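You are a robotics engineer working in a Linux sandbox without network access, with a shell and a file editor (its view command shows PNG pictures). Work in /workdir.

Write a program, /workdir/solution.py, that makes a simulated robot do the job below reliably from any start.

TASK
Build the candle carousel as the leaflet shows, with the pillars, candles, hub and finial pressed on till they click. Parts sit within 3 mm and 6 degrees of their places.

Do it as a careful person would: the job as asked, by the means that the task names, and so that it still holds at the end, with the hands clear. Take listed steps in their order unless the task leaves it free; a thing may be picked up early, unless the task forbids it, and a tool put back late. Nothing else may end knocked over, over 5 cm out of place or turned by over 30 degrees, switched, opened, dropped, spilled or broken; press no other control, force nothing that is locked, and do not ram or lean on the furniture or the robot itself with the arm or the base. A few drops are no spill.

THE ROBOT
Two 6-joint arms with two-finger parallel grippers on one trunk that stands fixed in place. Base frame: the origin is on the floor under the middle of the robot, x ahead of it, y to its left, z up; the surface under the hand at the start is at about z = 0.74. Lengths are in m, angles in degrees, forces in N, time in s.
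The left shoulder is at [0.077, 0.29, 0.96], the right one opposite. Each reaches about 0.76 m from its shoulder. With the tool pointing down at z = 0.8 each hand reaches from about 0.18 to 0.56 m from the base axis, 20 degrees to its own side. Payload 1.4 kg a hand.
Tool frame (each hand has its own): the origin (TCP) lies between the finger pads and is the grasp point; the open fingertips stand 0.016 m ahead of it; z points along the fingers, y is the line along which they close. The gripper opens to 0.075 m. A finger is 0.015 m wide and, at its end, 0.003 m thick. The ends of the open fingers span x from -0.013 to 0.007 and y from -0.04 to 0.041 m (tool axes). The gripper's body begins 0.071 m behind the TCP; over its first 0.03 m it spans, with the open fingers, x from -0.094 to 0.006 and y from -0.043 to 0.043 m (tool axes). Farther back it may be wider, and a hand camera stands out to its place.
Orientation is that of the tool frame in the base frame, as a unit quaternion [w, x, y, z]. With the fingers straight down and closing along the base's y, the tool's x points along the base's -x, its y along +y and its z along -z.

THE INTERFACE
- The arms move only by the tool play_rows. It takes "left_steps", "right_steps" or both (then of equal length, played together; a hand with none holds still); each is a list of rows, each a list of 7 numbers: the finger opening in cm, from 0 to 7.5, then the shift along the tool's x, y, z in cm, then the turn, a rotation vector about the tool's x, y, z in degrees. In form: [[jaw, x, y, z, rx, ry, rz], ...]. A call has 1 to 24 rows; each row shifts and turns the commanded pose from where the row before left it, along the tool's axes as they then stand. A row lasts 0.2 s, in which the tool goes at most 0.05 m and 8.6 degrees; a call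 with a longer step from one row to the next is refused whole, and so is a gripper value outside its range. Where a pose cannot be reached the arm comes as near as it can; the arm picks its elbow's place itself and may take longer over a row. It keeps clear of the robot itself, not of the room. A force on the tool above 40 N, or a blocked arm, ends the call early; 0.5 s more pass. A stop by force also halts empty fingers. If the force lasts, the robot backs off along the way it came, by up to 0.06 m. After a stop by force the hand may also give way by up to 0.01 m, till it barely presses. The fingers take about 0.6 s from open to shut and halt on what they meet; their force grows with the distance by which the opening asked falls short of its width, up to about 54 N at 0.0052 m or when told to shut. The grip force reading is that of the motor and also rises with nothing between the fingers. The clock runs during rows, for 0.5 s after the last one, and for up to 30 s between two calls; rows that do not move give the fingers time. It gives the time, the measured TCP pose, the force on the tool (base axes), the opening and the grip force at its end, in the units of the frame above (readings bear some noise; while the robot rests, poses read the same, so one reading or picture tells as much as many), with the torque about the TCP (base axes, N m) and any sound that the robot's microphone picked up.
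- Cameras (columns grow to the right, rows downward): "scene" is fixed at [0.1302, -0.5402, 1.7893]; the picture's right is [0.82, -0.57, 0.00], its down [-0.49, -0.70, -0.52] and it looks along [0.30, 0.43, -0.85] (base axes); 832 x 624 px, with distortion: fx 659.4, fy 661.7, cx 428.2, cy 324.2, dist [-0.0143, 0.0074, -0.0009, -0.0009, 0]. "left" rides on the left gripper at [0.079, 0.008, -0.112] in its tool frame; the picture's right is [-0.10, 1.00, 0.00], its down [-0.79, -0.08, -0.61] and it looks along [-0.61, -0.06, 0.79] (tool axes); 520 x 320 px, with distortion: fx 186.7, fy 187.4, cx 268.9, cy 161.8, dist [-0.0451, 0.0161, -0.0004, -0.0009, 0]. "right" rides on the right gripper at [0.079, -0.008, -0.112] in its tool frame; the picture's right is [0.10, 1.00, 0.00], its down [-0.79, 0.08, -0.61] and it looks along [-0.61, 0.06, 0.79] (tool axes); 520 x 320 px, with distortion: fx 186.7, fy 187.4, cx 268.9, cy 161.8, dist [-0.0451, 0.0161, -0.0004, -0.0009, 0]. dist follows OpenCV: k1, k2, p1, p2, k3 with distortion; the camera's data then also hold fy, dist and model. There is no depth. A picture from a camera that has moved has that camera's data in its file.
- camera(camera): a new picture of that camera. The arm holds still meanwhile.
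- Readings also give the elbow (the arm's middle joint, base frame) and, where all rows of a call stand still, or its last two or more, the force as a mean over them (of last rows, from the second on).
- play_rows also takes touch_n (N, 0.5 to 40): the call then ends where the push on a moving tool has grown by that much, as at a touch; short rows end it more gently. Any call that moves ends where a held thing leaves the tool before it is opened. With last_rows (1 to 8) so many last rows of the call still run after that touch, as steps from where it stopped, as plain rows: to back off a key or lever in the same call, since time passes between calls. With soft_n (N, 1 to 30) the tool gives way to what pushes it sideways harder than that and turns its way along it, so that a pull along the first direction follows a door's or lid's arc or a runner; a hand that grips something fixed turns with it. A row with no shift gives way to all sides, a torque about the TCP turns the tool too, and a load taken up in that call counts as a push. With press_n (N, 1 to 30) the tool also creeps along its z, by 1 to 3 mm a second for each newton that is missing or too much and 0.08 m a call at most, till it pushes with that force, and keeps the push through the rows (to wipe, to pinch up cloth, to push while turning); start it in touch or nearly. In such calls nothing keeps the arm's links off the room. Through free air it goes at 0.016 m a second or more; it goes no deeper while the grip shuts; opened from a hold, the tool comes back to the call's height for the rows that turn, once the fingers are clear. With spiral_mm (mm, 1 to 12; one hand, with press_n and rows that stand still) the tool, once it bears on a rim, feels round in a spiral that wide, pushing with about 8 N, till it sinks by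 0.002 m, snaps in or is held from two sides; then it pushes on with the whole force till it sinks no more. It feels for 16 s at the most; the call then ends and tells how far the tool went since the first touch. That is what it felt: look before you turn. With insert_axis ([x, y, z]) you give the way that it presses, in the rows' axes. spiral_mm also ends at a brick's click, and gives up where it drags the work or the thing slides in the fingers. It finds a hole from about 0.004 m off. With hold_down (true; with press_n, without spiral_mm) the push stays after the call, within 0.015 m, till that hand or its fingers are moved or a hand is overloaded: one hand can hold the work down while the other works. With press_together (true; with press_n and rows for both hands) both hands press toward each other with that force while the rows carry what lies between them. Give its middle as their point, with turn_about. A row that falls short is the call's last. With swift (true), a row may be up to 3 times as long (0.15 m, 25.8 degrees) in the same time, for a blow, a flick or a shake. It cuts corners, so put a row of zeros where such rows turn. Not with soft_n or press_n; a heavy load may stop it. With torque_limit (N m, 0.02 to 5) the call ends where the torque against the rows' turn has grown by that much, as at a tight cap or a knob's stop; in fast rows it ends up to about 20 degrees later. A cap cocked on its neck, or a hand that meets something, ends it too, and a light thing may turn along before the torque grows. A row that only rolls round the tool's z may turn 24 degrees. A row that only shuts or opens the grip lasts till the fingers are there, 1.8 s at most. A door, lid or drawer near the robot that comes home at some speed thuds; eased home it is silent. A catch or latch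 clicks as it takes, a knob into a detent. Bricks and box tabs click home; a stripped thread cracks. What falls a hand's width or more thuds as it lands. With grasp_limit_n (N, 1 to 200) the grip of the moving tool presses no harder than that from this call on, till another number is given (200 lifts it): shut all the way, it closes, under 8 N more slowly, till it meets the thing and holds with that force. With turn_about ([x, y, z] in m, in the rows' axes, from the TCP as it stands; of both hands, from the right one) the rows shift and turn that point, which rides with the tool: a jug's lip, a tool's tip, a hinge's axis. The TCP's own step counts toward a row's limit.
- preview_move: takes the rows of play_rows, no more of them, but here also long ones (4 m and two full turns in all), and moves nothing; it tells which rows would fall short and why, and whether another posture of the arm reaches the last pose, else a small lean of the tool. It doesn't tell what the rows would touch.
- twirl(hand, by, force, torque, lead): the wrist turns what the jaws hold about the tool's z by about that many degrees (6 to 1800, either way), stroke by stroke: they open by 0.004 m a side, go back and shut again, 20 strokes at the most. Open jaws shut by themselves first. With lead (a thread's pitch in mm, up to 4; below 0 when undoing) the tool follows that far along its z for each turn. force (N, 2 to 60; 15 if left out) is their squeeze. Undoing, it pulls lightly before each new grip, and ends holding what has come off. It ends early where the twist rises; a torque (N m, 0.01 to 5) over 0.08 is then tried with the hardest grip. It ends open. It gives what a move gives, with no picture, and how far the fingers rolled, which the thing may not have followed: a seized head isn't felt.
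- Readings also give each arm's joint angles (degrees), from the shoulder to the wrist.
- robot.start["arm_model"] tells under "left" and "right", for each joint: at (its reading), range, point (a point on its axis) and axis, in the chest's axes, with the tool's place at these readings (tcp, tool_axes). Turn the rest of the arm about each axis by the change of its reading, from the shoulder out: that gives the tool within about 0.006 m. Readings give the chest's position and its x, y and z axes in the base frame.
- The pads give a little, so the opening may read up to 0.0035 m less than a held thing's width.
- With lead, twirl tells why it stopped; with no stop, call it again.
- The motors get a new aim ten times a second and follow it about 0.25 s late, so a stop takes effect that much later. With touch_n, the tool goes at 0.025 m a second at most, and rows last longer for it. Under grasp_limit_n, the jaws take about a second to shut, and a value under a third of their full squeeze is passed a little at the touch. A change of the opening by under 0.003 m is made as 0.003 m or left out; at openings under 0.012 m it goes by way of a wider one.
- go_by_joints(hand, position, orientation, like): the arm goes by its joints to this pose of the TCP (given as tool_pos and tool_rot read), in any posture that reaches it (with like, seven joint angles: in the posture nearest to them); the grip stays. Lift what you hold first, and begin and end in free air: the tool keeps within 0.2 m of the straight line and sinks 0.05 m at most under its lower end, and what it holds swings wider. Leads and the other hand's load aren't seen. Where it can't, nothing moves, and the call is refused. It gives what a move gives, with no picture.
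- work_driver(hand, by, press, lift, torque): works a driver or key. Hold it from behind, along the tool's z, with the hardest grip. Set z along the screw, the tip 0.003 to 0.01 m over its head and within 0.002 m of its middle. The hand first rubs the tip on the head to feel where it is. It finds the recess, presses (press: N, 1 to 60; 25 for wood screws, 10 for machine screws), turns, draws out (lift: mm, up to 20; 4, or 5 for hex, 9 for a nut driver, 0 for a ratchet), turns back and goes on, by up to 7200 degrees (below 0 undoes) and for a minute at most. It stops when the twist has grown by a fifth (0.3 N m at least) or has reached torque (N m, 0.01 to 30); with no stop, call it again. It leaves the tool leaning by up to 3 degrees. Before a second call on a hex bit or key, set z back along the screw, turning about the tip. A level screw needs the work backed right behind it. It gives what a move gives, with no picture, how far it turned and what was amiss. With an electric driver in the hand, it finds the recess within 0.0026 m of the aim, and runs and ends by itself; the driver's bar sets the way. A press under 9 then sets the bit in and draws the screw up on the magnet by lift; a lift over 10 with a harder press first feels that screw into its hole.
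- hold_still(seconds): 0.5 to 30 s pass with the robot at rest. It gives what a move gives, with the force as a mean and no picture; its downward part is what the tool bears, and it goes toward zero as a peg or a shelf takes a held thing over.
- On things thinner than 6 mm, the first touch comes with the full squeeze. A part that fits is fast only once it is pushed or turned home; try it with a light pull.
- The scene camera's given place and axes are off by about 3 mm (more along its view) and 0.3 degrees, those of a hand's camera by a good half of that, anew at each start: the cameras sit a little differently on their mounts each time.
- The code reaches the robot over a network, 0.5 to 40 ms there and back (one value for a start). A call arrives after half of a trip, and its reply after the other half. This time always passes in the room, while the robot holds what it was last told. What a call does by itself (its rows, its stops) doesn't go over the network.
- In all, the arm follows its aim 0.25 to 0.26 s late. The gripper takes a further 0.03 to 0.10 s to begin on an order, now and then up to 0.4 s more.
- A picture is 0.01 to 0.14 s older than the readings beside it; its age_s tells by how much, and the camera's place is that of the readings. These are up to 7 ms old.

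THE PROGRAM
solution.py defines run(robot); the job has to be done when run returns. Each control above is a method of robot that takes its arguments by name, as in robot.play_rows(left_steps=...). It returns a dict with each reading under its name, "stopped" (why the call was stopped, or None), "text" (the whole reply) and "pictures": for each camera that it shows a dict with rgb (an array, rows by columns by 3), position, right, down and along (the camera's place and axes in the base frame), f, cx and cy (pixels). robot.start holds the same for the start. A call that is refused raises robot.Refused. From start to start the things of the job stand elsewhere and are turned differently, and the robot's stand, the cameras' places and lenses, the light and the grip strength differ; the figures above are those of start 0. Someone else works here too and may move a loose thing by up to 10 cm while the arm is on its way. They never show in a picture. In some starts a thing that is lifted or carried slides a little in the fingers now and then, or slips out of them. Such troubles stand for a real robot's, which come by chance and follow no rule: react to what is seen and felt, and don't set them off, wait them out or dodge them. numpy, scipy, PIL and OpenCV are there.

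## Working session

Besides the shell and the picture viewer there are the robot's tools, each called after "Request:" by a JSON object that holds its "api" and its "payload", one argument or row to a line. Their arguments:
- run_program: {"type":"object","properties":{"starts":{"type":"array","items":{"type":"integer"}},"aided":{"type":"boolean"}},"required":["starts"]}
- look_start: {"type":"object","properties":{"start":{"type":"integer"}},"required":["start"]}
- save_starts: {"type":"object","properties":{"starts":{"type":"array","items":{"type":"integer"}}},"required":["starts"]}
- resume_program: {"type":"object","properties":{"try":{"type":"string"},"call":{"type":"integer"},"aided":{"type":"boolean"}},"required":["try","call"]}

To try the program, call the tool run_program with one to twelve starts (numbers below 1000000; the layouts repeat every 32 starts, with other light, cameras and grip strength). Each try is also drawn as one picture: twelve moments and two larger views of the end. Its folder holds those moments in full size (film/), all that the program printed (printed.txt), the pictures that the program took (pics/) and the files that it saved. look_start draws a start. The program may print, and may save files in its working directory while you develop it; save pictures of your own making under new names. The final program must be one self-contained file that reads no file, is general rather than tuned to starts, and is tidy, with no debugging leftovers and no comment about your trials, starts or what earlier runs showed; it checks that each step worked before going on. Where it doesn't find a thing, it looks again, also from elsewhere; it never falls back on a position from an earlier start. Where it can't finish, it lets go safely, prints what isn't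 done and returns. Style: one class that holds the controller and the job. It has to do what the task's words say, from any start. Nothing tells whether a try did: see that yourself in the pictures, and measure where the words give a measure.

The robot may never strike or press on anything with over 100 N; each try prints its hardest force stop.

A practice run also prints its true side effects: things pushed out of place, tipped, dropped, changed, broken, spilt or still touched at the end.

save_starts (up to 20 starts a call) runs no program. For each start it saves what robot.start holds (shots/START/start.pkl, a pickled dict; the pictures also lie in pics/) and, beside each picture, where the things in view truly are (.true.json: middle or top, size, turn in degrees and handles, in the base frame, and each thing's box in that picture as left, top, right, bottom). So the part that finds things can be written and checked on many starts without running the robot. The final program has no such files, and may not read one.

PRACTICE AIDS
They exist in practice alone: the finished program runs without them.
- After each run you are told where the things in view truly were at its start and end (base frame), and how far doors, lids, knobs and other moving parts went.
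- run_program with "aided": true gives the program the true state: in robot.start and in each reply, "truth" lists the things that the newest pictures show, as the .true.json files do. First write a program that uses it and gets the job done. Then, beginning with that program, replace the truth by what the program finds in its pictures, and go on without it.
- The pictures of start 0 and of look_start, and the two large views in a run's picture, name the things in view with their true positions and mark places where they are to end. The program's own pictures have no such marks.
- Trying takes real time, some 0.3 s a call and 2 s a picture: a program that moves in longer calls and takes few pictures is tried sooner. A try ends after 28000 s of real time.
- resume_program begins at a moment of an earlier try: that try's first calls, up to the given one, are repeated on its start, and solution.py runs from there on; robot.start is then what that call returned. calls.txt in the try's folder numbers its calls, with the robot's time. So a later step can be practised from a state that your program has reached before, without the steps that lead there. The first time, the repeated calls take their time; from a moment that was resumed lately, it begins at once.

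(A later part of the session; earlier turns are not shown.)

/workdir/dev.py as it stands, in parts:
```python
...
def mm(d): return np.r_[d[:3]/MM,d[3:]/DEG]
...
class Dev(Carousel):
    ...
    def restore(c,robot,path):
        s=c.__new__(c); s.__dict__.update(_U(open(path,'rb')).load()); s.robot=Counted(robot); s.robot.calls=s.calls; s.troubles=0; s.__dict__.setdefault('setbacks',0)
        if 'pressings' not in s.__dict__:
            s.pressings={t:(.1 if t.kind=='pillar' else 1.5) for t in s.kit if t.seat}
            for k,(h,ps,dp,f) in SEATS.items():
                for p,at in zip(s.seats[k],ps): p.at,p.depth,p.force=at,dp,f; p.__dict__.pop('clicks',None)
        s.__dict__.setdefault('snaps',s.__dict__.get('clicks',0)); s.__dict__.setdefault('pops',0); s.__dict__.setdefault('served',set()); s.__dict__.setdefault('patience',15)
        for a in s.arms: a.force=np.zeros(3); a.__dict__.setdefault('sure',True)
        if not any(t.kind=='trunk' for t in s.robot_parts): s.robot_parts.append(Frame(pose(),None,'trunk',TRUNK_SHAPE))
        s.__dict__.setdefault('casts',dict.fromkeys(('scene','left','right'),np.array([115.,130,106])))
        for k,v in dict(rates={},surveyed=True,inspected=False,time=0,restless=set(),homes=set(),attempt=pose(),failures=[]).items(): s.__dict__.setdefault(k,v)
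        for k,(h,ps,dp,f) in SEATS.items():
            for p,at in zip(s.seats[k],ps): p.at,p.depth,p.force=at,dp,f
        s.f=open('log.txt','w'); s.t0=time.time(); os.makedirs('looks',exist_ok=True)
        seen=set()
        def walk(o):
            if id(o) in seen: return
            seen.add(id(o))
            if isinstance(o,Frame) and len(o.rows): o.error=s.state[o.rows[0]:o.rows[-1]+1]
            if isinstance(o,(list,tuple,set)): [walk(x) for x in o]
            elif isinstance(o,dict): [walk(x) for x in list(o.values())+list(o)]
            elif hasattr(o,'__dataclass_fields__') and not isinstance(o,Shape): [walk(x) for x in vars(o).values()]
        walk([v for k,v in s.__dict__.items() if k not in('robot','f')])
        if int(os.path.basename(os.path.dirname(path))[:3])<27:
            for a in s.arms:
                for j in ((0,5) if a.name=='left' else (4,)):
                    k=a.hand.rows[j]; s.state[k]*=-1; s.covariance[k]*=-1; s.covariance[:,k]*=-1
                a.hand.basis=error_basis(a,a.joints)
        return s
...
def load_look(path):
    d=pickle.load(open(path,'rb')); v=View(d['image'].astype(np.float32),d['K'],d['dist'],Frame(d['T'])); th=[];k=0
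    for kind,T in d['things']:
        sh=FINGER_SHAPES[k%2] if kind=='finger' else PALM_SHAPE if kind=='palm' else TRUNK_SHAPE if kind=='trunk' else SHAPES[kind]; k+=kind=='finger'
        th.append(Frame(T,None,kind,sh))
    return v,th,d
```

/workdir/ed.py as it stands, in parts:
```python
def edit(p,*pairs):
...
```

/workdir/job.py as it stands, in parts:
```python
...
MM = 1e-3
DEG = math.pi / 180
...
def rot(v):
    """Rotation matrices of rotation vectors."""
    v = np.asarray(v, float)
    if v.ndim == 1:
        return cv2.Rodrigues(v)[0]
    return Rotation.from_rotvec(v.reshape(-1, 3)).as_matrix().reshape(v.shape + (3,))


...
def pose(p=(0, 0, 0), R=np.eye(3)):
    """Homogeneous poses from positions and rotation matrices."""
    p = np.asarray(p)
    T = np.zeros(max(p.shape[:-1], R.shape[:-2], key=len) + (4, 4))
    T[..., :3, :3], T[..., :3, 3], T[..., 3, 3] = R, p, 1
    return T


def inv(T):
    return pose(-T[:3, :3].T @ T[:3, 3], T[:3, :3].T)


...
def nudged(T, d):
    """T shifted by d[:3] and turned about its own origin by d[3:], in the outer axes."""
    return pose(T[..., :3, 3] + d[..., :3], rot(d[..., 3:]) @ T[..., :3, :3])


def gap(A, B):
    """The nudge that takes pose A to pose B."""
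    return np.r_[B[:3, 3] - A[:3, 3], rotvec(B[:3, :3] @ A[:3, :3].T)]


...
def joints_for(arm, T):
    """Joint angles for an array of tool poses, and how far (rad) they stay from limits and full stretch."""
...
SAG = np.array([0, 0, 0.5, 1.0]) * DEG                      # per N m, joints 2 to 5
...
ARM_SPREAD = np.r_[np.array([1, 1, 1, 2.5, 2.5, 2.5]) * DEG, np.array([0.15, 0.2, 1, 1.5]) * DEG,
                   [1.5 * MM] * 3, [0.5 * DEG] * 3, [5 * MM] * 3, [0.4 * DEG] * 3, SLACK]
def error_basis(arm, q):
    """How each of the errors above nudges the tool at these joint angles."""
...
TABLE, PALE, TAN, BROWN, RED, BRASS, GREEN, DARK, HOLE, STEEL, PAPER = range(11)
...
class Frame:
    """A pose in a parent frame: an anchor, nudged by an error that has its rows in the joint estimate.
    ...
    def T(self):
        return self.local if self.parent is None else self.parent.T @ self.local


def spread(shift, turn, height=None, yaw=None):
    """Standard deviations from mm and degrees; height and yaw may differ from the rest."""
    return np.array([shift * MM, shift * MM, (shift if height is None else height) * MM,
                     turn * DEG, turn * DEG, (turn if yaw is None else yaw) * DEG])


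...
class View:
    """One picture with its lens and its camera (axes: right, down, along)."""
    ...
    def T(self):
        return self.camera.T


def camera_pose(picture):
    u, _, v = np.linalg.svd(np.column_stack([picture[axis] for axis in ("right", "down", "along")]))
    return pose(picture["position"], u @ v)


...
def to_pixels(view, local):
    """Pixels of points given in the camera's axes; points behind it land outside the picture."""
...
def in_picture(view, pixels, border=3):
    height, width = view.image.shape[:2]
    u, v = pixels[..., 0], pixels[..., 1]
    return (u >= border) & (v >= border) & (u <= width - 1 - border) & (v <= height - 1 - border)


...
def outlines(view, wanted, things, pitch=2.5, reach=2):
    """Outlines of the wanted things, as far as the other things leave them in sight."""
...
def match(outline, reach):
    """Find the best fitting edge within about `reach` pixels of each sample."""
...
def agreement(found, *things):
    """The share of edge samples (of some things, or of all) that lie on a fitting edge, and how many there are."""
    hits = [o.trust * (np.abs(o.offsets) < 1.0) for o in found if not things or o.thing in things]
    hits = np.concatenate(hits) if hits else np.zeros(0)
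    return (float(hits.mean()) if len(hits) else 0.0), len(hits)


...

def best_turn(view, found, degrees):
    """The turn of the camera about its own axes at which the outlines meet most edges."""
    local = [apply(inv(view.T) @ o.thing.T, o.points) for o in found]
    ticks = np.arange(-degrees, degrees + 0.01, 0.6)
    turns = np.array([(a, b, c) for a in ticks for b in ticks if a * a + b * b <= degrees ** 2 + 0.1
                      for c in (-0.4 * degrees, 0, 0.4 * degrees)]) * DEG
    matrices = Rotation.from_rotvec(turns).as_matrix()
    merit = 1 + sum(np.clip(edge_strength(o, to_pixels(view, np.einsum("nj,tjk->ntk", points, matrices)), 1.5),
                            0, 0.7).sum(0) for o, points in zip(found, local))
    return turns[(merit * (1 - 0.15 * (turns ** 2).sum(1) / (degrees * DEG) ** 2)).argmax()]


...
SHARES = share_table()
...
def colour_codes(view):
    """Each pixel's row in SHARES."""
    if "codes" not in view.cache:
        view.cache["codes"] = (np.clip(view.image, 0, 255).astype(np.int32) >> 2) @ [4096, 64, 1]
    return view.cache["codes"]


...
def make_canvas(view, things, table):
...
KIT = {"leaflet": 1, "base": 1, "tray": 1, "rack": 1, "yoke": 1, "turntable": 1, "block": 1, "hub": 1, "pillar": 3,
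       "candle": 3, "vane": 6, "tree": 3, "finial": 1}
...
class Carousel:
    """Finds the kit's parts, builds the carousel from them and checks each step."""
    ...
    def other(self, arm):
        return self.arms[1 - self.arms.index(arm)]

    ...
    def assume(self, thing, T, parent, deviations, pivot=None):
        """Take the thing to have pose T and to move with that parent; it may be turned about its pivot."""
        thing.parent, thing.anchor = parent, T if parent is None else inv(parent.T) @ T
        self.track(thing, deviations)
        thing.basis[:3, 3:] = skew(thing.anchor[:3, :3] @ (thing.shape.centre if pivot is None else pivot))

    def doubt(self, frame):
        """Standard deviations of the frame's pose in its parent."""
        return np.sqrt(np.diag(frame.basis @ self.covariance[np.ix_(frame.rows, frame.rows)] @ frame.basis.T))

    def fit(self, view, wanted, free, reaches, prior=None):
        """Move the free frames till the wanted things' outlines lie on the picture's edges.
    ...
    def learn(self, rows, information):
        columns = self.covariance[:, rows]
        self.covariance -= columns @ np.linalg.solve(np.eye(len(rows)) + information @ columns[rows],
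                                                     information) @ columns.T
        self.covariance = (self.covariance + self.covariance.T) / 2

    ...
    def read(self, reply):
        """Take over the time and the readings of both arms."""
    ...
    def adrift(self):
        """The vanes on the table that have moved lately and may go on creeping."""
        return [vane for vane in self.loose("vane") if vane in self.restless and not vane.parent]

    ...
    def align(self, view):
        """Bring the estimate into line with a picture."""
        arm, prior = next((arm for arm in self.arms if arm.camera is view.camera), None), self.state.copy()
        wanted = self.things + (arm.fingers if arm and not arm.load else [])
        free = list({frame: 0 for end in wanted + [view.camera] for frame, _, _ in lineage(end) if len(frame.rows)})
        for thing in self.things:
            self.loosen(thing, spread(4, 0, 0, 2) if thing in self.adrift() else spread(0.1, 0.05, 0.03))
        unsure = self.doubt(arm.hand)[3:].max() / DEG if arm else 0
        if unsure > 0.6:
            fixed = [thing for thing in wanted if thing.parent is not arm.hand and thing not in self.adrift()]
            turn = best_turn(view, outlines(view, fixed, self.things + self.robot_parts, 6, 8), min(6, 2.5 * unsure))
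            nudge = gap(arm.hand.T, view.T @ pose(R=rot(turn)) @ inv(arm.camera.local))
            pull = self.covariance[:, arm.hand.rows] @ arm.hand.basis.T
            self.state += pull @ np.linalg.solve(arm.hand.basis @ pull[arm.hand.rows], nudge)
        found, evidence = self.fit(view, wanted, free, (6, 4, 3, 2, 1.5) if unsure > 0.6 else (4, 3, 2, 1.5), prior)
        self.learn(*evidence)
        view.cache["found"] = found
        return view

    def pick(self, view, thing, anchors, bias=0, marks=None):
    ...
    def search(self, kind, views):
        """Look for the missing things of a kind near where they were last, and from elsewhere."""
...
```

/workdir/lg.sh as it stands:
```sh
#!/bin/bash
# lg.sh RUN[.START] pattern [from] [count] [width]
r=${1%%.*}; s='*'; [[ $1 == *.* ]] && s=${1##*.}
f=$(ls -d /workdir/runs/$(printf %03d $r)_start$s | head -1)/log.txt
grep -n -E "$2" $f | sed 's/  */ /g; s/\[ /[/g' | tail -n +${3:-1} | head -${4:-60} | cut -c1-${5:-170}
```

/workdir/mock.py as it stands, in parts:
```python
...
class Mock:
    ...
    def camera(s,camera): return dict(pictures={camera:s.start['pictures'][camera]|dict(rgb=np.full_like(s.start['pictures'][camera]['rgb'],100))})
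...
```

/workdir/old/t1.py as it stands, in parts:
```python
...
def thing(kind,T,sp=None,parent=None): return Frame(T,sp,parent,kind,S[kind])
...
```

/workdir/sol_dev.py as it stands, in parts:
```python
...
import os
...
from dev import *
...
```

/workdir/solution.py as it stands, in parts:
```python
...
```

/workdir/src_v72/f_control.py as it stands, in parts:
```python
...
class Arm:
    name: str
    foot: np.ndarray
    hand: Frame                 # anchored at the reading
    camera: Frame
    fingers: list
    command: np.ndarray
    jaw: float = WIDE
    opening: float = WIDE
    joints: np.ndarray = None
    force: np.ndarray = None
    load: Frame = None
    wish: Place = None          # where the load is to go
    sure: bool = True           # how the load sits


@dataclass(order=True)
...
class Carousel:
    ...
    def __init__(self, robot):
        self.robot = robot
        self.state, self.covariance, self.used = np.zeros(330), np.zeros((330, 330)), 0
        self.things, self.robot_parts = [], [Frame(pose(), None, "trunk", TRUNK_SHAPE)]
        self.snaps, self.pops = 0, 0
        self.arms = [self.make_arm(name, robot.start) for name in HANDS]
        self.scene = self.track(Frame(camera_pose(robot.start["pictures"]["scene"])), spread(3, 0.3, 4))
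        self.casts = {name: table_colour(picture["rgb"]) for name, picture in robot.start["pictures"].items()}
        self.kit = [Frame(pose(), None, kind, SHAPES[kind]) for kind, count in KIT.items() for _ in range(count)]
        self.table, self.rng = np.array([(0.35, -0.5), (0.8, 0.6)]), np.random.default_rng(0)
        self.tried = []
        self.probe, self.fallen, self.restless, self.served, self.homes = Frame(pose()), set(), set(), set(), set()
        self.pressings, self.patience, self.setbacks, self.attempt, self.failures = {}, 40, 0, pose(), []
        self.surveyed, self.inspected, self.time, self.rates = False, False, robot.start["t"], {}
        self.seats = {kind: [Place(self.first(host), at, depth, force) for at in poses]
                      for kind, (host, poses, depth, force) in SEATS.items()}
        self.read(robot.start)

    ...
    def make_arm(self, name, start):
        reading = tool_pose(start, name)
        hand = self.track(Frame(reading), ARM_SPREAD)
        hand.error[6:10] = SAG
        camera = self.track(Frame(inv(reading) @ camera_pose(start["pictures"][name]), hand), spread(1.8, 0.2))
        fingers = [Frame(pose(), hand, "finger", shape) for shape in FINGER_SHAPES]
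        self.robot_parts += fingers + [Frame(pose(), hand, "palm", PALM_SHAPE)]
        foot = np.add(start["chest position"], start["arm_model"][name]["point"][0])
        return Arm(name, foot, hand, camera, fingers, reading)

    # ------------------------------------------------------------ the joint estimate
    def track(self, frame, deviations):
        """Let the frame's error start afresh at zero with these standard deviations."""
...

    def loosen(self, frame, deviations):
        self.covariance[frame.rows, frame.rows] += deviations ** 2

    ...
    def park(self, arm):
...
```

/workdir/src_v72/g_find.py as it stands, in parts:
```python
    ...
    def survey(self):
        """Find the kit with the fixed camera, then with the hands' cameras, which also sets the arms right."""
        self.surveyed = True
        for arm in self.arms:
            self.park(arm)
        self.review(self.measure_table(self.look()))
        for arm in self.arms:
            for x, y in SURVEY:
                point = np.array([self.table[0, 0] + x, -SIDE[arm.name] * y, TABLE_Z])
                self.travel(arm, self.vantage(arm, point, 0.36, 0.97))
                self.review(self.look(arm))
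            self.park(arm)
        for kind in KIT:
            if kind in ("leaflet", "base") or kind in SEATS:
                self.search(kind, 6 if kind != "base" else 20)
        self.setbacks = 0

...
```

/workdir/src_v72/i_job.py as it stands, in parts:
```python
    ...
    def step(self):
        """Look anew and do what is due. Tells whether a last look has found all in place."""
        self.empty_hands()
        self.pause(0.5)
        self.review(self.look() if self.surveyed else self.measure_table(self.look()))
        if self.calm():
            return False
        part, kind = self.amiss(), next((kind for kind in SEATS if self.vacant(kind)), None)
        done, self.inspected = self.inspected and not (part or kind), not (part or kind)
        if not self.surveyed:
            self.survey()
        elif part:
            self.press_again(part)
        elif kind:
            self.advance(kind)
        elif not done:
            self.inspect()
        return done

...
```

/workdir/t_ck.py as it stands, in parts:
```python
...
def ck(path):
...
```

View /workdir/v/m.png

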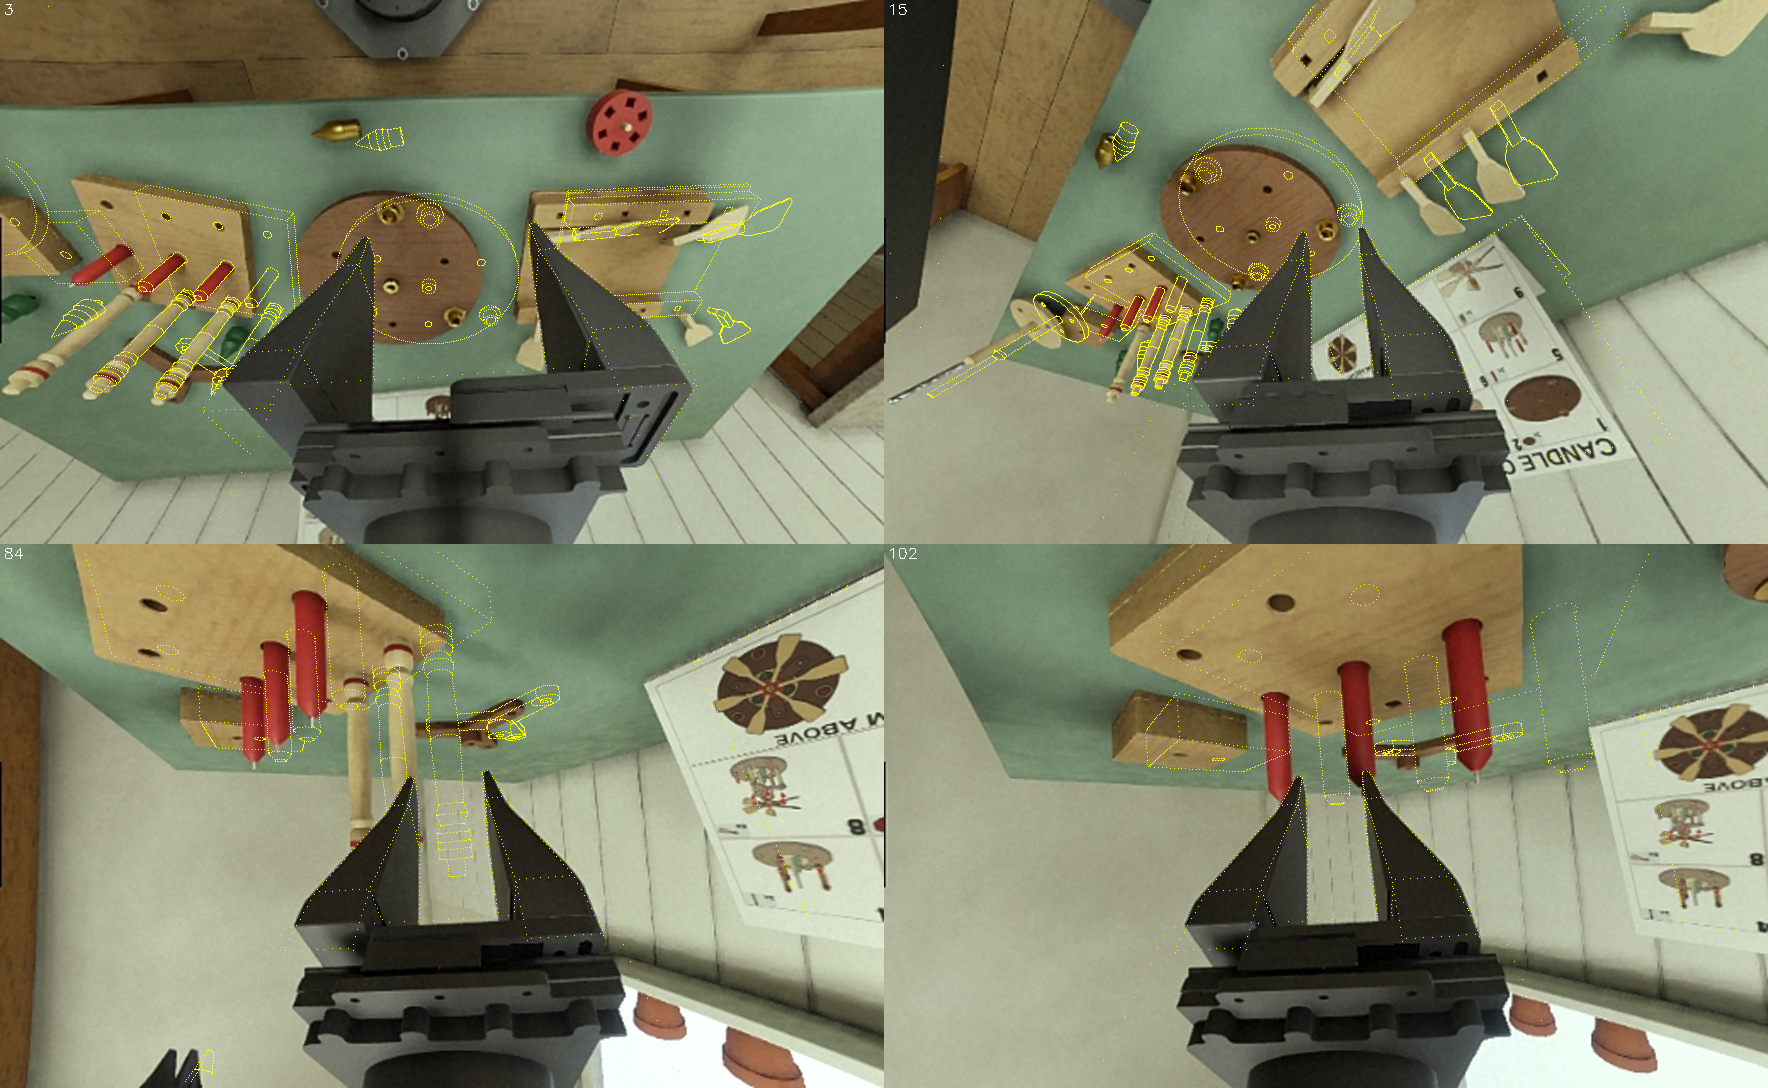

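```bash
cd /workdir && python3 - <<'EOF'
import glob,re,numpy as np
rows=[]
for f in sorted(glob.glob('runs/0[4-7]*/log.txt')):
    L=open(f).read().split('\n')
    if not any('CHECKPOINT c0 ' in l for l in L[:3]): continue
    for side in('left','right'):
        l=next((l for l in L if re.search(r'LOOK \d+ '+side,l)),None)
        if l:
            v=np.array(re.search(r'moved \[(.*?)\]',l)[1].split(),float); bad=re.findall(r'(\w{3,4}) (0\.\d\d)/(\d+)',l)
            rows.append((np.linalg.norm(v[3:]),np.linalg.norm(v[:3]),f[5:-8],side,v,sum(int(c) for _,s,c in bad if float(s)<.3),l[:6]))
rows.sort(key=lambda r:-r[0]); print(len(rows),np.percentile([r[0] for r in rows],[50,90,99]),np.percentile([r[1] for r in rows],[50,90,99]))
for r in rows[:8]: print(r)
print()
for r in sorted(rows,key=lambda r:-r[5])[:10]: print(r)
EOF
grep -n "def make_view" -B2 -A22 src/c_camera.py; grep -n "def gradients" -A12 src/c_camera.py; grep -n "def sample" -A12 src/c_camera.py; sed -n 50,60p src/a2_kinematics.py
```

```text
148 [3.50995685 5.38292787 7.15131484] [ 8.07552692 17.19649535 28.95528416]
(np.float64(7.653757247260982), np.float64(27.918452679186935), '071_start220', 'right', array([  1.2, -25.8, -10.6,  -3.7,   6.7,  -0. ]), 0, '[45] L')
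(np.float64(7.430343195303969), np.float64(27.73824075171315), '070_start220', 'right', array([  1.3, -25.6, -10.6,  -3.6,   6.5,   0. ]), 0, '[42] L')
(np.float64(6.836665854054885), np.float64(20.17176244159146), '062_start206', 'left', array([13.6, 13.5, -6.3,  4.7,  0.8,  4.9]), 0, '[0] LO')
(np.float64(6.836665854054885), np.float64(20.07336543781336), '063_start206', 'left', array([13.5, 13.5, -6.2,  4.7,  0.8,  4.9]), 0, '[0] LO')
(np.float64(6.729784543356496), np.float64(33.10724996130002), '070_start212', 'left', array([  6.9,  28.8, -14.8,   3.8,   5.4,  -1.3]), 0, '[25] L')
(np.float64(6.0835844697020525), np.float64(11.351211389098523), '055_start80', 'left', array([10.4,  3.8, -2.5,  5. ,  2.5, -2.4]), 0, '[29] L')
(np.float64(5.872818744010409), np.float64(3.479942528261063), '071_start234', 'right', array([ 0.9, -1.7, -2.9, -2.5, -1.8,  5. ]), 0, '[42] L')
(np.float64(5.822370651203855), np.float64(6.9231495722683905), '062_start73', 'right', array([-1.6, -5.1, -4.4, -0.7,  3.5,  4.6]), 37, '[68] L')

(np.float64(3.4957116585897072), np.float64(19.20755059865781), '072_start238', 'left', array([ -1.9, -18.6,  -4.4,   2.7,   0.3,   2.2]), 733, '[0] LO')
(np.float64(5.258326730053963), np.float64(4.39089968002003), '072_start238', 'right', array([-2.2,  3.8,  0. ,  3.2, -2.9, -3. ]), 642, '[119] ')
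(np.float64(2.5961509971494334), np.float64(11.656757696718245), '072_start258', 'left', array([ 4. , 10.8, -1.8,  2.3,  0.1,  1.2]), 136, '[28] L')
(np.float64(3.7215588131856787), np.float64(22.637358503146963), '072_start249', 'right', array([ 10.7, -18. ,  -8.6,  -1. ,   3.3,  -1.4]), 114, '[85] L')
(np.float64(1.7291616465790582), np.float64(5.151698748956503), '057_start101', 'left', array([-2.3,  4.2,  1.9, -0.5,  0.7,  1.5]), 97, '[24] L')
(np.float64(2.8513154858766505), np.float64(11.49130105775669), '063_start219', 'left', array([-6.3,  9.4, -2. ,  1.4,  1.9, -1.6]), 93, '[0] LO')
(np.float64(3.9230090491866063), np.float64(6.3655321851358195), '064_start201', 'left', array([-1.6,  6. , -1.4, -1.7, -2.5, -2.5]), 86, '[0] LO')
(np.float64(1.5937377450509227), np.float64(4.420407221060069), '062_start101', 'left', array([-2.7,  2.8,  2.1, -0.6,  0.7,  1.3]), 75, '[33] L')
(np.float64(4.628174586162454), np.float64(17.380736463107656), '055_start16', 'left', array([ 7.6, 15.3, -3.2,  2.6,  2.9, -2.5]), 65, '[24] L')
(np.float64(2.4103941586387903), np.float64(6.312685640834652), '064_start209', 'left', array([ 4.5,  4.2,  1.4, -0.1, -1.6, -1.8]), 56, '[26] L')
71-
72-
73:def make_view(picture, camera, usual):
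74-    """A picture with its exposure and colour cast evened out on the table top."""
75-    K = np.array([[picture["f"], 0, picture["cx"]], [0, picture.get("fy", picture["f"]), picture["cy"]], [0, 0, 1]])
76-    image = np.float32(picture["rgb"] * (COLOURS[TABLE, 0] / table_colour(picture["rgb"], usual)))
77-    return View(image, K, np.array(picture.get("dist", np.zeros(5)), float), camera)
78-
79-
80-def to_pixels(view, local):
81-    """Pixels of points given in the camera's axes; points behind it land outside the picture."""
82-    depth = np.maximum(local[..., 2], 1e-3)
83-    x, y = np.clip(local[..., 0] / depth, -2.2, 2.2), np.clip(local[..., 1] / depth, -2.2, 2.2)
84-    x = np.where(depth > 5e-3, x, 2.2)
85-    (k1, k2, p1, p2, k3), ((fx, _, cx), (_, fy, cy), _) = view.dist.tolist(), view.K.tolist()
86-    r = x * x + y * y
87-    radial = 1 + r * (k1 + r * (k2 + r * k3))
88-    u = fx * (x * radial + 2 * p1 * x * y + p2 * (r + 2 * x * x)) + cx
89-    v = fy * (y * radial + p1 * (r + 2 * y * y) + 2 * p2 * x * y) + cy
90-    return np.stack([u, v], -1)
91-
92-
93-def project(view, points):
94-    return to_pixels(view, apply(inv(view.T), points))
95-
116:def gradients(view, blur):
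117-    """Colour gradients along the picture's columns and rows."""
118-    if blur not in view.cache:
119-        smooth = cv2.GaussianBlur(np.dstack([view.image, SHARES[colour_codes(view), GREEN]]), (0, 0), blur)
120-        view.cache[blur] = [cv2.Scharr(smooth, -1, *order) / 32 for order in ((1, 0), (0, 1))]
121-    return view.cache[blur]
108:def sample(image, pixels):
109-    """Bilinear samples of an image at an array of pixels."""
110-    flat = pixels.reshape(-1, 2).astype(np.float32)
111-    grid = np.resize(flat, (len(flat) // 256 + 1, 256, 2))
112-    values = cv2.remap(image, grid, None, cv2.INTER_LINEAR, borderMode=cv2.BORDER_REPLICATE)
113-    return values.reshape(-1, *image.shape[2:])[:len(flat)].reshape(pixels.shape[:-1] + image.shape[2:])
114-
115-
116-def gradients(view, blur):
117-    """Colour gradients along the picture's columns and rows."""
118-    if blur not in view.cache:
119-        smooth = cv2.GaussianBlur(np.dstack([view.image, SHARES[colour_codes(view), GREEN]]), (0, 0), blur)
120-        view.cache[blur] = [cv2.Scharr(smooth, -1, *order) / 32 for order in ((1, 0), (0, 1))]
    return q, np.minimum(room, np.where(cosine < 1, 0.5 * (bend - 12 * DEG), -cosine))


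# The readings miss joint offsets, sag under the arm's weight, offsets of tool and foot, and a passing slack.
LINK_MASSES = ((2, 0.65), (3, 0.6), (4, 0.35), (5, 0.7))     # the joint at which each lies, kg
SAG = np.array([0, 0, 0.5, 1.0]) * DEG                      # per N m, joints 2 to 5
SLACK = np.r_[[0.7 * MM] * 3, [0.25 * DEG] * 3]
ARM_SPREAD = np.r_[np.array([1, 1, 1, 2.5, 2.5, 2.5]) * DEG, np.array([0.15, 0.2, 1, 1.5]) * DEG,
                   [1.5 * MM] * 3, [0.5 * DEG] * 3, [5 * MM] * 3, [0.4 * DEG] * 3, SLACK]
```

```bash
cd /workdir && export OMP_NUM_THREADS=1 && cat > t_mis.py <<'EOF'
from dev import *
import glob,re
for run in sys.argv[1:]:
    L=open(f'runs/{run}/log.txt').read(); out={'left':[],'right':[]}
    for n,side in dict.fromkeys(re.findall(r'LOOK (\d+) (left|right)',L)):
        v,th,d=load_look(f'runs/{run}/looks/{int(n):03d}.pkl')
        H=d['hands'][side=='right']
        want=[t for t in th if t.kind not in('finger','palm','trunk')]
        f=outlines(v,want,th)
        for o in f: match(o,1.5)
        sh,c=agreement(f); out[side].append((int(n),sh,c))
    for side,r in out.items():
        print(run,side,len(r),'median %.2f'%np.median([x[1] for x in r]),' '.join('%d:%.2f/%d'%x for x in r if x[1]<.5 and x[2]>60)[:400])
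EOF
(python3 t_mis.py 072_start238 072_start258 072_start251 072_start249 071_start222 > /tmp/a.txt &  python3 t_mis.py 072_start265 072_start240 072_start247 071_start309 071_start212 > /tmp/b.txt; wait); cat /tmp/a.txt /tmp/b.txt
```

```text
072_start238 left 63 median 0.37 3:0.25/1597 5:0.04/175 7:0.27/1356 9:0.30/1410 11:0.33/1390 15:0.25/1606 17:0.42/892 25:0.41/1181 28:0.34/1077 29:0.37/901 32:0.38/974 33:0.36/1147 34:0.28/825 35:0.26/1039 38:0.21/1134 84:0.16/818 102:0.16/748 104:0.25/842 106:0.41/678 110:0.37/966 112:0.19/1219 114:0.43/642 122:0.24/1564 123:0.36/1573 133:0.18/1726 134:0.29/1562 144:0.23/1482 145:0.34/1402 155:0.19/1707 156:0.24/1579 170:0.41/86
072_start238 right 86 median 0.82 19:0.48/1521
072_start258 left 159 median 0.83 
072_start258 right 34 median 0.82 
072_start251 left 112 median 0.85 
072_start251 right 56 median 0.77 
072_start249 left 122 median 0.80 
072_start249 right 44 median 0.77 
071_start222 left 95 median 0.82 
071_start222 right 81 median 0.83 
072_start265 left 110 median 0.79 
072_start265 right 69 median 0.85 
072_start240 left 123 median 0.81 234:0.49/460 237:0.49/446
072_start240 right 46 median 0.84 
072_start247 left 108 median 0.76 
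072_start247 right 54 median 0.81 
071_start309 left 71 median 0.86 
071_start309 right 113 median 0.81 
071_start212 left 129 median 0.81 13:0.47/335
071_start212 right 10 median 0.82 
```

```bash
cd /workdir && export OMP_NUM_THREADS=1 && cp job.py job_old.py && cat > e_tmp.py <<'EOF'
from ed import edit
edit('d_fit.py',(('def best_turn(view, found, degrees):',None),''))
edit('f_control.py',
('''        unsure = self.doubt(arm.hand)[3:].max() / DEG if arm else 0
        if unsure > 0.6:
            fixed = [thing for thing in wanted if thing.parent is not arm.hand and thing not in self.adrift()]
            turn = best_turn(view, outlines(view, fixed, self.things + self.robot_parts, 6, 8), min(6, 2.5 * unsure))
            nudge = gap(arm.hand.T, view.T @ pose(R=rot(turn)) @ inv(arm.camera.local))
            pull = self.covariance[:, arm.hand.rows] @ arm.hand.basis.T
            self.state += pull @ np.linalg.solve(arm.hand.basis @ pull[arm.hand.rows], nudge)
        found, evidence = self.fit(view, wanted, free, (6, 4, 3, 2, 1.5) if unsure > 0.6 else (4, 3, 2, 1.5), prior)
        self.learn(*evidence)
        view.cache["found"] = found
        return view
''','''        unsure = arm is not None and self.doubt(arm.hand)[3:].max() > 0.6 * DEG
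        if unsure:
            self.orient(arm, view)
        view.cache["found"], evidence = self.fit(view, wanted, free, (6, 4, 3, 2, 1.5)[not unsure:], prior)
        self.learn(*evidence)
        return view

    def orient(self, arm, view):
        """Set an arm's errors roughly, so that the things' colours lie where its camera shows them."""
        fixed = [thing for thing in self.things if thing is not arm.load and thing not in self.adrift()]
        canvas = make_canvas(view, fixed, self.table)
        cells = self.rng.permutation(np.argwhere(~np.isin(canvas.material, (TABLE, DARK))))[:600].T
        points = view.T[:3, 3] + canvas.depth[tuple(cells)][:, None] * canvas.rays[tuple(cells)]
        materials, pull = canvas.material[tuple(cells)], self.covariance[:, arm.hand.rows] @ arm.hand.basis.T
        root, best = np.linalg.cholesky(arm.hand.basis @ pull[arm.hand.rows]), np.zeros((10, 6))
        for scale in (1.5, 0.6, 0.35, 0.2, 0.12):
            trials = np.vstack([best, (best + self.rng.normal(0, scale, (50, 10, 6))).reshape(-1, 6)])
            eyes = inv(nudged(arm.hand.T, trials @ root.T) @ arm.camera.local)
            pixels = to_pixels(view, points @ eyes[:, :3, :3].swapaxes(1, 2) + eyes[:, None, :3, 3])
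            inside = in_picture(view, pixels, 0)
            u, v = ((pixels[..., k] * inside + 0.5).astype(int) for k in (0, 1))
            codes = colour_codes(view)[v, u]
            merits = ((SHARES[codes, materials] - SHARES[codes, TABLE]) * inside).sum(1) - (trials ** 2).sum(1)
            best = trials[np.argsort(-merits)[:10]]
        self.state += pull @ np.linalg.solve(root.T, best[0])
'''))
EOF
python3 e_tmp.py; tail -5 src/d_fit.py; python3 build.py; cat > t_ori.py <<'EOF'
import sys,re,glob,importlib
if sys.argv[1]=='old':
    import job_old; sys.modules['job']=job_old
from t_ck import *
K=float(sys.argv[2]); rng=np.random.default_rng(1); res=[]
for run in sys.argv[3:]:
    L=open(f'/workdir/runs/{run}/log.txt').read()
    for side in('left','right'):
        looks=list(dict.fromkeys(re.findall(r'LOOK (\d+) '+side,L)))
        for n in looks[:2]:
            v,th,d=load_look(f'/workdir/runs/{run}/looks/{int(n):03d}.pkl'); truth=v.T.copy(); H=d['hands'][side=='right']; line_=[]
            for rep in range(3):
                s=ck(run+'/c0'); s.p=lambda *a:None; arm=s.arms[side=='right']; s.things=[]; s.table=np.array([(.17,-.62),(.9,.7)])
                for t in th:
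                    if t.kind in KIT:
                        k=next(k for k in s.kit if k.kind==t.kind and k not in s.things); s.assume(k,t.T,None,spread(1.5,.3,.5,.5)); s.things.append(k)
                fi=[t for t in th if t.kind=='finger'][2*(side=='right'):][:2]
                for f,g in zip(arm.fingers,fi): f.anchor=inv(H)@g.T
                s.other(arm).hand.anchor=d['hands'][side!='right']
                arm.camera.anchor=inv(H)@truth; arm.joints=joints_for(arm,H)[0]; arm.hand.basis=error_basis(arm,arm.joints); arm.hand.error[:]=0
                e=arm.hand.basis@(rng.normal(size=len(ARM_SPREAD))*ARM_SPREAD*K); arm.hand.anchor=nudged(H,-e)
                w=View(v.image,v.K,v.dist,arm.camera); t0=time.time(); Carousel.align(s,w); g=gap(w.T,truth)
                ok=np.linalg.norm(g[:3])<8*MM and np.linalg.norm(g[3:])<1.5*DEG; res.append((ok,time.time()-t0))
                if not ok: print(run,side,n,'e',mm(e),'left',mm(g),'%.2f/%d'%agreement(w.cache['found']))
print(sys.argv[1],len(res),np.mean(res,0)*[100,1])
EOF
R="072_start258 072_start251 072_start249 071_start222 072_start265 072_start240 072_start247 063_start206 071_start220"; (python3 t_ori.py old 1.4 $R > /tmp/a.txt 2>&1 & python3 t_ori.py new 1.4 $R > /tmp/b.txt 2>&1; wait); tail -40 /tmp/a.txt; tail -40 /tmp/b.txt
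```

```text
    """Whether a picture bears a thing's pose out, as far as it can tell."""
    share, count = agreement(view.cache["found"], thing)
    return share >= least or count < 12


072_start258 left 3 e [ -3.4 -19.5  29.8  -2.8  -5.8  -1.4] left [ 0.9  7.1 18.7 -2.1  0.1  0. ] 0.45/1819
072_start251 left 3 e [ 21.1  -5.8 -26.9   0.3  -2.3   2.3] left [  4.5  -9.4 -11.9   1.9   0.2   0.4] 0.53/2485
072_start251 left 4 e [ -3.8   2.8 -28.2   1.1   2.6  -0.1] left [-13.5   8.7  -3.5  -0.2   2.1   2.7] 0.47/927
072_start251 left 4 e [ -9.4 -12.2 -37.3  -0.8   3.6  -0.6] left [-9.8  0.6 -6.1 -0.5  1.   1.3] 0.56/930
072_start251 right 19 e [-30.3 -15.  -27.7   1.2   8.6  -0.7] left [-14.3 -24.6 -25.9   3.9   9.9   1.3] 0.19/1134
072_start251 right 20 e [23.3 13.6 34.7  3.2 -8.4  3.3] left [ 4.8 -4.2 36.7  1.8 -9.7  4. ] 0.12/1096
072_start251 right 20 e [ -3.9 -20.6 -12.2  -7.    1.6  -4.6] left [  8.1 -22.4 -12.4  -4.3  -0.1  -3.4] 0.31/1297
072_start251 right 20 e [ 33.6  -5.8  39.8   5.2 -11.6  -2.6] left [  5.7 -24.7  38.1   5.7  -9.5  -1.3] 0.11/1132
072_start249 left 3 e [ 40.9 -17.3  18.6  -9.1 -11.7   2.3] left [ 9.4  3.   4.2 -7.3 -8.4  2.3] 0.17/1180
072_start249 left 4 e [  1.2 -31.6  23.3  -0.3  -1.7  -3.4] left [  0.5 -22.   17.   -1.    2.7  -2.2] 0.36/1240
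072_start249 right 17 e [ -2.   33.9 -15.3   1.7   3.    5. ] left [12.4 33.9 -5.4  3.1  2.3  0.4] 0.26/1781
072_start249 right 17 e [-4.4  4.5 26.2  8.6 -3.6 -3.1] left [  3.  -26.3  20.4   4.5  -0.3  -1.4] 0.33/1901
071_start222 left 4 e [  4.6 -23.9  45.1  -5.4  -4.3  -9.1] left [ -0.7 -18.1  46.2  -2.6  -2.2 -12.9] 0.17/1785
071_start222 left 4 e [-17.8 -23.6 -49.7   4.7   7.3  -4.6] left [ -9.1 -46.9 -40.4   7.5   1.1  -3.5] 0.29/2004
071_start222 left 5 e [-18.8 -14.1 -18.9  -1.1   7.8  -8.1] left [  0.4 -13.6 -21.7   2.9   5.2  -7.5] 0.18/1846
071_start222 right 8 e [ -3.5 -27.4  10.5  -9.1  -1.7   2.4] left [  1.6 -24.1   1.9  -4.4  -0.4  -2.8] 0.37/1061
071_start222 right 9 e [29.2 -1.7 10.5 -4.4 -7.  -1.6] left [20.5 -1.8  8.4  1.2 -6.3 -0.5] 0.24/1064
072_start265 left 3 e [-22.3   9.9  17.6  -1.    0.8  -6.2] left [-21.1  20.1  12.6  -2.6  -1.   -3. ] 0.38/2057
072_start265 left 4 e [26.3  1.  -5.7  2.4 -2.2 -2.6] left [ 16.2   2.2 -12.6   0.3  -1.4   0.3] 0.48/744
072_start265 left 4 e [ 1.3  2.5 35.6  2.   2.3 -4.3] left [-3.1  8.6 37.5  5.6  2.3 -4.3] 0.34/650
072_start265 right 17 e [-23.5  -9.2 -18.1  -5.7   5.7   2.1] left [-12.3  -8.3  -8.3  -4.9   7.9   1.4] 0.20/1305
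072_start265 right 17 e [47.8 -2.6 -2.4  1.  -8.8 -6.5] left [ 15.6  -0.9 -26.7   1.5  -4.4  -4.3] 0.21/1392
072_start240 left 5 e [-12.7  26.5   6.3   0.3   4.4   2.9] left [ 3.  13.9 -3.2 -2.4  0.6  0. ] 0.65/1685
072_start240 left 5 e [-36.6  31.1 -28.8   8.3  13.2  -4.4] left [ -3.   13.  -29.1   6.6  12.2  -3.5] 0.12/1590
072_start240 right 8 e [-11.3 -39.8 -48.6  -7.    8.   -5.6] left [-15.5 -22.1 -21.7  -3.    7.8  -4.7] 0.14/1391
072_start247 left 5 e [ -5.2 -14.4  36.1  -4.8  -1.6   0.2] left [-25.5  10.1  26.2  -2.9  -4.1  -0.5] 0.40/1311
063_start206 left 4 e [-15.6 -19.9  14.   -2.2   0.5  -2. ] left [-17.5 -12.5  24.3  -2.4   0.2  -0.4] 0.40/428
063_start206 left 4 e [ 22.4 -12.2  27.8   1.8  -4.5   2.7] left [ 28.7 -21.2  25.2   2.4  -5.3   1. ] 0.43/391
063_start206 left 4 e [-11.1   8.5 -17.3  -1.5  -0.3   3.2] left [-5.  -3.5 -7.3 -0.8 -0.7  3.6] 0.49/379
071_start220 right 8 e [ 16.9  44.4 -26.    7.8  -3.3   0.1] left [ -2.6  36.8 -13.4   2.3  -1.4   0.6] 0.20/1674
071_start220 right 8 e [ 16.1 -17.3   7.6  -6.4  -4.8  -3.6] left [ 4.1 -9.   9.  -0.6 -1.9 -5.8] 0.22/1872
071_start220 right 9 e [  3.  -28.5 -13.4  -8.1   6.5  -0.9] left [ 13.3 -11.5 -15.4  -6.5   4.3  -0.3] 0.19/1352
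old 108 [70.4  0.8]
Traceback (most recent call last):
  File "/workdir/t_ori.py", line 22, in <module>
    w=View(v.image,v.K,v.dist,arm.camera); t0=time.time(); Carousel.align(s,w); g=gap(w.T,truth)
                                                           ~~~~~~~~~~~~~~^^^^^
  File "/workdir/job.py", line 1600, in align
    self.orient(arm, view)
    ~~~~~~~~~~~^^^^^^^^^^^
  File "/workdir/job.py", line 1615, in orient
    eyes = inv(nudged(arm.hand.T, trials @ root.T) @ arm.camera.local)
  File "/workdir/job.py", line 60, in inv
    return pose(-T[:3, :3].T @ T[:3, 3], T[:3, :3].T)
  File "/workdir/job.py", line 55, in pose
    T[..., :3, :3], T[..., :3, 3], T[..., 3, 3] = R, p, 1
    ~^^^^^^^^^^^^^
ValueError: could not broadcast input array from shape (4,3,3) into shape (4,3,3,3)
```

```bash
cd /workdir && export OMP_NUM_THREADS=1 && cat > e_tmp.py <<'EOF'
from ed import edit
edit('f_control.py',
('''            eyes = inv(nudged(arm.hand.T, trials @ root.T) @ arm.camera.local)
            pixels = to_pixels(view, points @ eyes[:, :3, :3].swapaxes(1, 2) + eyes[:, None, :3, 3])
''','''            eyes = nudged(arm.hand.T, trials @ root.T) @ arm.camera.local
            pixels = to_pixels(view, (points - eyes[:, None, :3, 3]) @ eyes[:, :3, :3])
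'''))
EOF
python3 e_tmp.py; python3 build.py; R="072_start258 072_start251 072_start249 071_start222 072_start265 072_start240 072_start247 063_start206 071_start220"; (python3 t_ori.py new 1.0 $R > /tmp/a.txt 2>&1 & python3 t_ori.py new 1.4 $R > /tmp/b.txt 2>&1; wait); tail -40 /tmp/a.txt; tail -40 /tmp/b.txt
```

```text
063_start206 left 4 e [-11.1 -14.2  10.   -1.6   0.3  -1.4] left [-12.6   4.2   2.5   1.6   1.9  -0.9] 0.47/391
063_start206 left 4 e [16.  -8.7 19.9  1.3 -3.2  1.9] left [14.3 17.  46.8  2.7 -4.1  4.7] 0.53/343
063_start206 left 4 e [ -7.9   6.1 -12.3  -1.1  -0.2   2.3] left [  3.2  -3.7 -13.5   3.    0.3   3.9] 0.52/381
new 108 [97.2  0.8]
063_start206 left 4 e [-15.6 -19.9  14.   -2.2   0.5  -2. ] left [-16.6   4.9   5.6   1.3   1.8  -0.2] 0.47/393
063_start206 left 4 e [ 22.4 -12.2  27.8   1.8  -4.5   2.7] left [14.8 15.3 45.7  4.3 -2.9  6.5] 0.53/350
063_start206 left 4 e [-11.1   8.5 -17.3  -1.5  -0.3   3.2] left [  1.7   1.  -14.4   2.9  -0.    3.3] 0.50/385
new 108 [97.2  0.9]
```

```bash
cd /workdir && export OMP_NUM_THREADS=1 && grep -n "surveyed" src/*.py dev.py mock.py | cut -c1-170 && cat > e_tmp.py <<'EOF'
from ed import edit
edit('f_control.py',
('''            merits = ((SHARES[codes, materials] - SHARES[codes, TABLE]) * inside).sum(1) - (trials ** 2).sum(1)
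''','''            merits = ((SHARES[codes, materials] - SHARES[codes, TABLE]) * inside).sum(1) - 4 * (trials ** 2).sum(1)
'''),
('''        self.learn(*evidence)
        return view

    def orient''','''        self.learn(*evidence)
        share, count = agreement(view.cache["found"], *self.things)
        if arm and count > 300:
            arm.misfits = (arm.misfits + 1) * (share < 0.42)
        return view

    def orient'''),
('''    sure: bool = True           # how the load sits
''','''    sure: bool = True           # how the load sits
    misfits: int = 0            # how often in a row its camera has not borne the estimate out
'''),
('''        hand = self.track(Frame(reading), ARM_SPREAD)
        hand.error[6:10] = SAG
        camera = self.track(Frame(inv(reading) @ camera_pose(start["pictures"][name]), hand), spread(1.8, 0.2))
''','''        hand = Frame(reading)
        camera = Frame(inv(reading) @ camera_pose(start["pictures"][name]), hand)
'''),
('''        return Arm(name, foot, hand, camera, fingers, reading)
''','''        return self.unlearn(Arm(name, foot, hand, camera, fingers, reading))
'''),
('''    def loosen(self, frame, deviations):
''','''    def unlearn(self, arm):
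        """Let the errors of an arm and its camera be as little known as they are at the start."""
        self.track(arm.hand, ARM_SPREAD)
        self.track(arm.camera, spread(1.8, 0.2))
        arm.hand.error[6:10], arm.misfits = SAG, 0
        return arm

    def loosen(self, frame, deviations):
'''),
('self.surveyed, self.inspected, self.time, self.rates = False, False,','self.surveys, self.inspected, self.time, self.rates = 0, False,'))
edit('g_find.py',
('''        self.surveyed = True
        for arm in self.arms:
            self.park(arm)
''','''        self.surveys += 1
        for arm in self.arms:
            self.park(arm)
            if arm.misfits > 2:
                self.unlearn(arm)
'''))
edit('i_job.py',
('''        if not self.surveyed:
            self.survey()
''','''        if not self.surveys or self.surveys < 4 and any(arm.misfits > 2 for arm in self.arms):
            self.survey()
'''))
EOF
python3 e_tmp.py; sed -i 's/self\.surveyed/self.surveys/g' src/*.py; sed -i "s/surveyed=True,inspected/surveys=int(s.__dict__.get('surveyed',1)),inspected/; s/a.__dict__.setdefault('sure',True)/a.__dict__.setdefault('sure',True); a.__dict__.setdefault('misfits',0)/" dev.py; grep -n "surveyed" src/*.py dev.py mock.py t_mock.py| cut -c1-200; python3 build.py; R="072_start258 072_start251 072_start249 071_start222 072_start265 072_start240 072_start247 071_start220"; (python3 t_ori.py new 2.0 $R > /tmp/a.txt 2>&1 & python3 t_ori.py new 1.4 072_start241 072_start256 072_start239 071_start210 071_start212 071_start229 071_start231 071_start234 071_start236 071_start309 > /tmp/b.txt 2>&1; wait); tail -40 /tmp/a.txt; tail -40 /tmp/b.txt
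```

```text
src/f_control.py:91:        self.surveyed, self.inspected, self.time, self.rates = False, False, robot.start["t"], {}
src/g_find.py:193:            self.pause(4 if self.surveyed else 0.5)
src/g_find.py:233:        self.surveyed = True
src/i_job.py:379:        for ahead in range(13, 110 if self.surveyed else 30, 5):
src/i_job.py:395:        if self.surveyed:
src/i_job.py:428:            if (self.surveyed or straying[vane]) and (meeting := self.waylay(vane)):
src/i_job.py:572:        self.review(self.look() if self.surveyed else self.measure_table(self.look()))
src/i_job.py:577:        if not self.surveyed:
src/i_job.py:590:            self.note("STEP", next((kind for kind in SEATS if self.vacant(kind)), None) if self.surveyed else "survey")
dev.py:66:        for k,v in dict(rates={},surveyed=True,inspected=False,time=0,restless=set(),homes=set(),attempt=pose(),failures=[]).items(): s.__dict__.setdefault(k,v)
dev.py:66:        for k,v in dict(rates={},surveys=int(s.__dict__.get('surveyed',1)),inspected=False,time=0,restless=set(),homes=set(),attempt=pose(),failures=[]).items(): s.__dict__.setdefault(k,v)
071_start222 left 4 e [-25.5 -33.6 -71.    6.7  10.5  -6.5] left [-6.3 -4.  -3.6  0.8 -1.   0. ] 0.68/2078
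072_start265 left 4 e [ 1.9  3.5 50.9  2.9  3.3 -6.2] left [-5.2  8.1 16.   0.2  2.8 -2.1] 0.47/635
072_start240 left 5 e [-52.4  44.4 -41.2  11.9  18.8  -6.3] left [ -9.4   9.9 -70.4  13.   25.9  -5.1] 0.14/1568
new 96 [96.9  0.9]
new 120 [100.    0.9]
```

```bash
cd /workdir && sed -i "s/^RESUME=.*/RESUME={238:'072_start238\/c311.ck'}/" sol_dev.py && sed -i "s/^MAXTROUBLE,MAXREAL,STOPAT=.*/MAXTROUBLE,MAXREAL,STOPAT=36,3600,('yoke',)/" dev.py && cp sol_dev.py solution.py; for s in 251 239 240 241 247 249 256 258 265; do echo "== $s"; ./lg.sh 72.$s 'TROUBLE|stopped|thud|pop|REPRESS' 0 30 180; done
```

```text
== 251
449:[802] play r 1 at [425. -35. 912.9] w 29.5 heard: pop
734:[1560] TROUBLE no clear way for the left arm
== 239
320:[582] TROUBLE the candle lies otherwise than expected
364:[670] play r 1 at [411.8 -48.7 905.3] w 29.2 heard: pop, pop
501:[910] play l 1 at [417. -38.5 982.8] w 8.8 heard: pop, pop
== 240
53:[104] TROUBLE the jaws missed the vane
365:[671] play r 1 at [526.7 17.6 919.3] w 25.1 heard: pop
366:[672] play r 1 at [525.3 17.2 916.4] w 25.1 heard: pop
383:[689] TROUBLE the hub lies otherwise than expected
== 241
349:[622] play r 1 at [461.7 90.4 919.9] w 26.8 heard: pop
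351:[624] play r 1 at [460.6 90.9 913.9] w 26.8 heard: pop
569:[1058] play l 7 {'firm': True} at [487.7 64.3 974. ] w 9.0 heard: pop
577:[1060] REPRESS pillar [540.1 89.9 746.9] 9 3 1 -0.2
588:[1092] REPRESS pillar [434. 159. 747.2] 9 3 1 -0.2
597:[1120] REPRESS pillar [426.9 32.7 747.3] 9 3 1 -0.1
606:[1154] REPRESS pillar [539.9 89.8 747. ] 9 3 1 -0.3
637:[1260] play r 23 {'firm': True} at [460.2 92.3 983.1] w 17.6 heard: snap, pop
645:[1264] REPRESS pillar [540.1 89.4 746.8] 11 4 1 -0.5
== 247
90:[127] TROUBLE the creeping vane is not where it was heading
485:[918] play r 1 at [414. 67.6 918.3] w 25.1 heard: pop, pop
647:[1224] REPRESS vane [401.9 60.1 962.4] 9 2 0 2.7
== 249
460:[799] play r 1 at [512.4 81.8 923.9] w 25.0 heard: pop
== 256
330:[568] TROUBLE the hands cannot get at the candle
711:[1374] TROUBLE the finial lies otherwise than expected
== 258
== 265
392:[645] play r 1 at [485.3 -10. 909. ] w 29.1 heard: pop, pop
```

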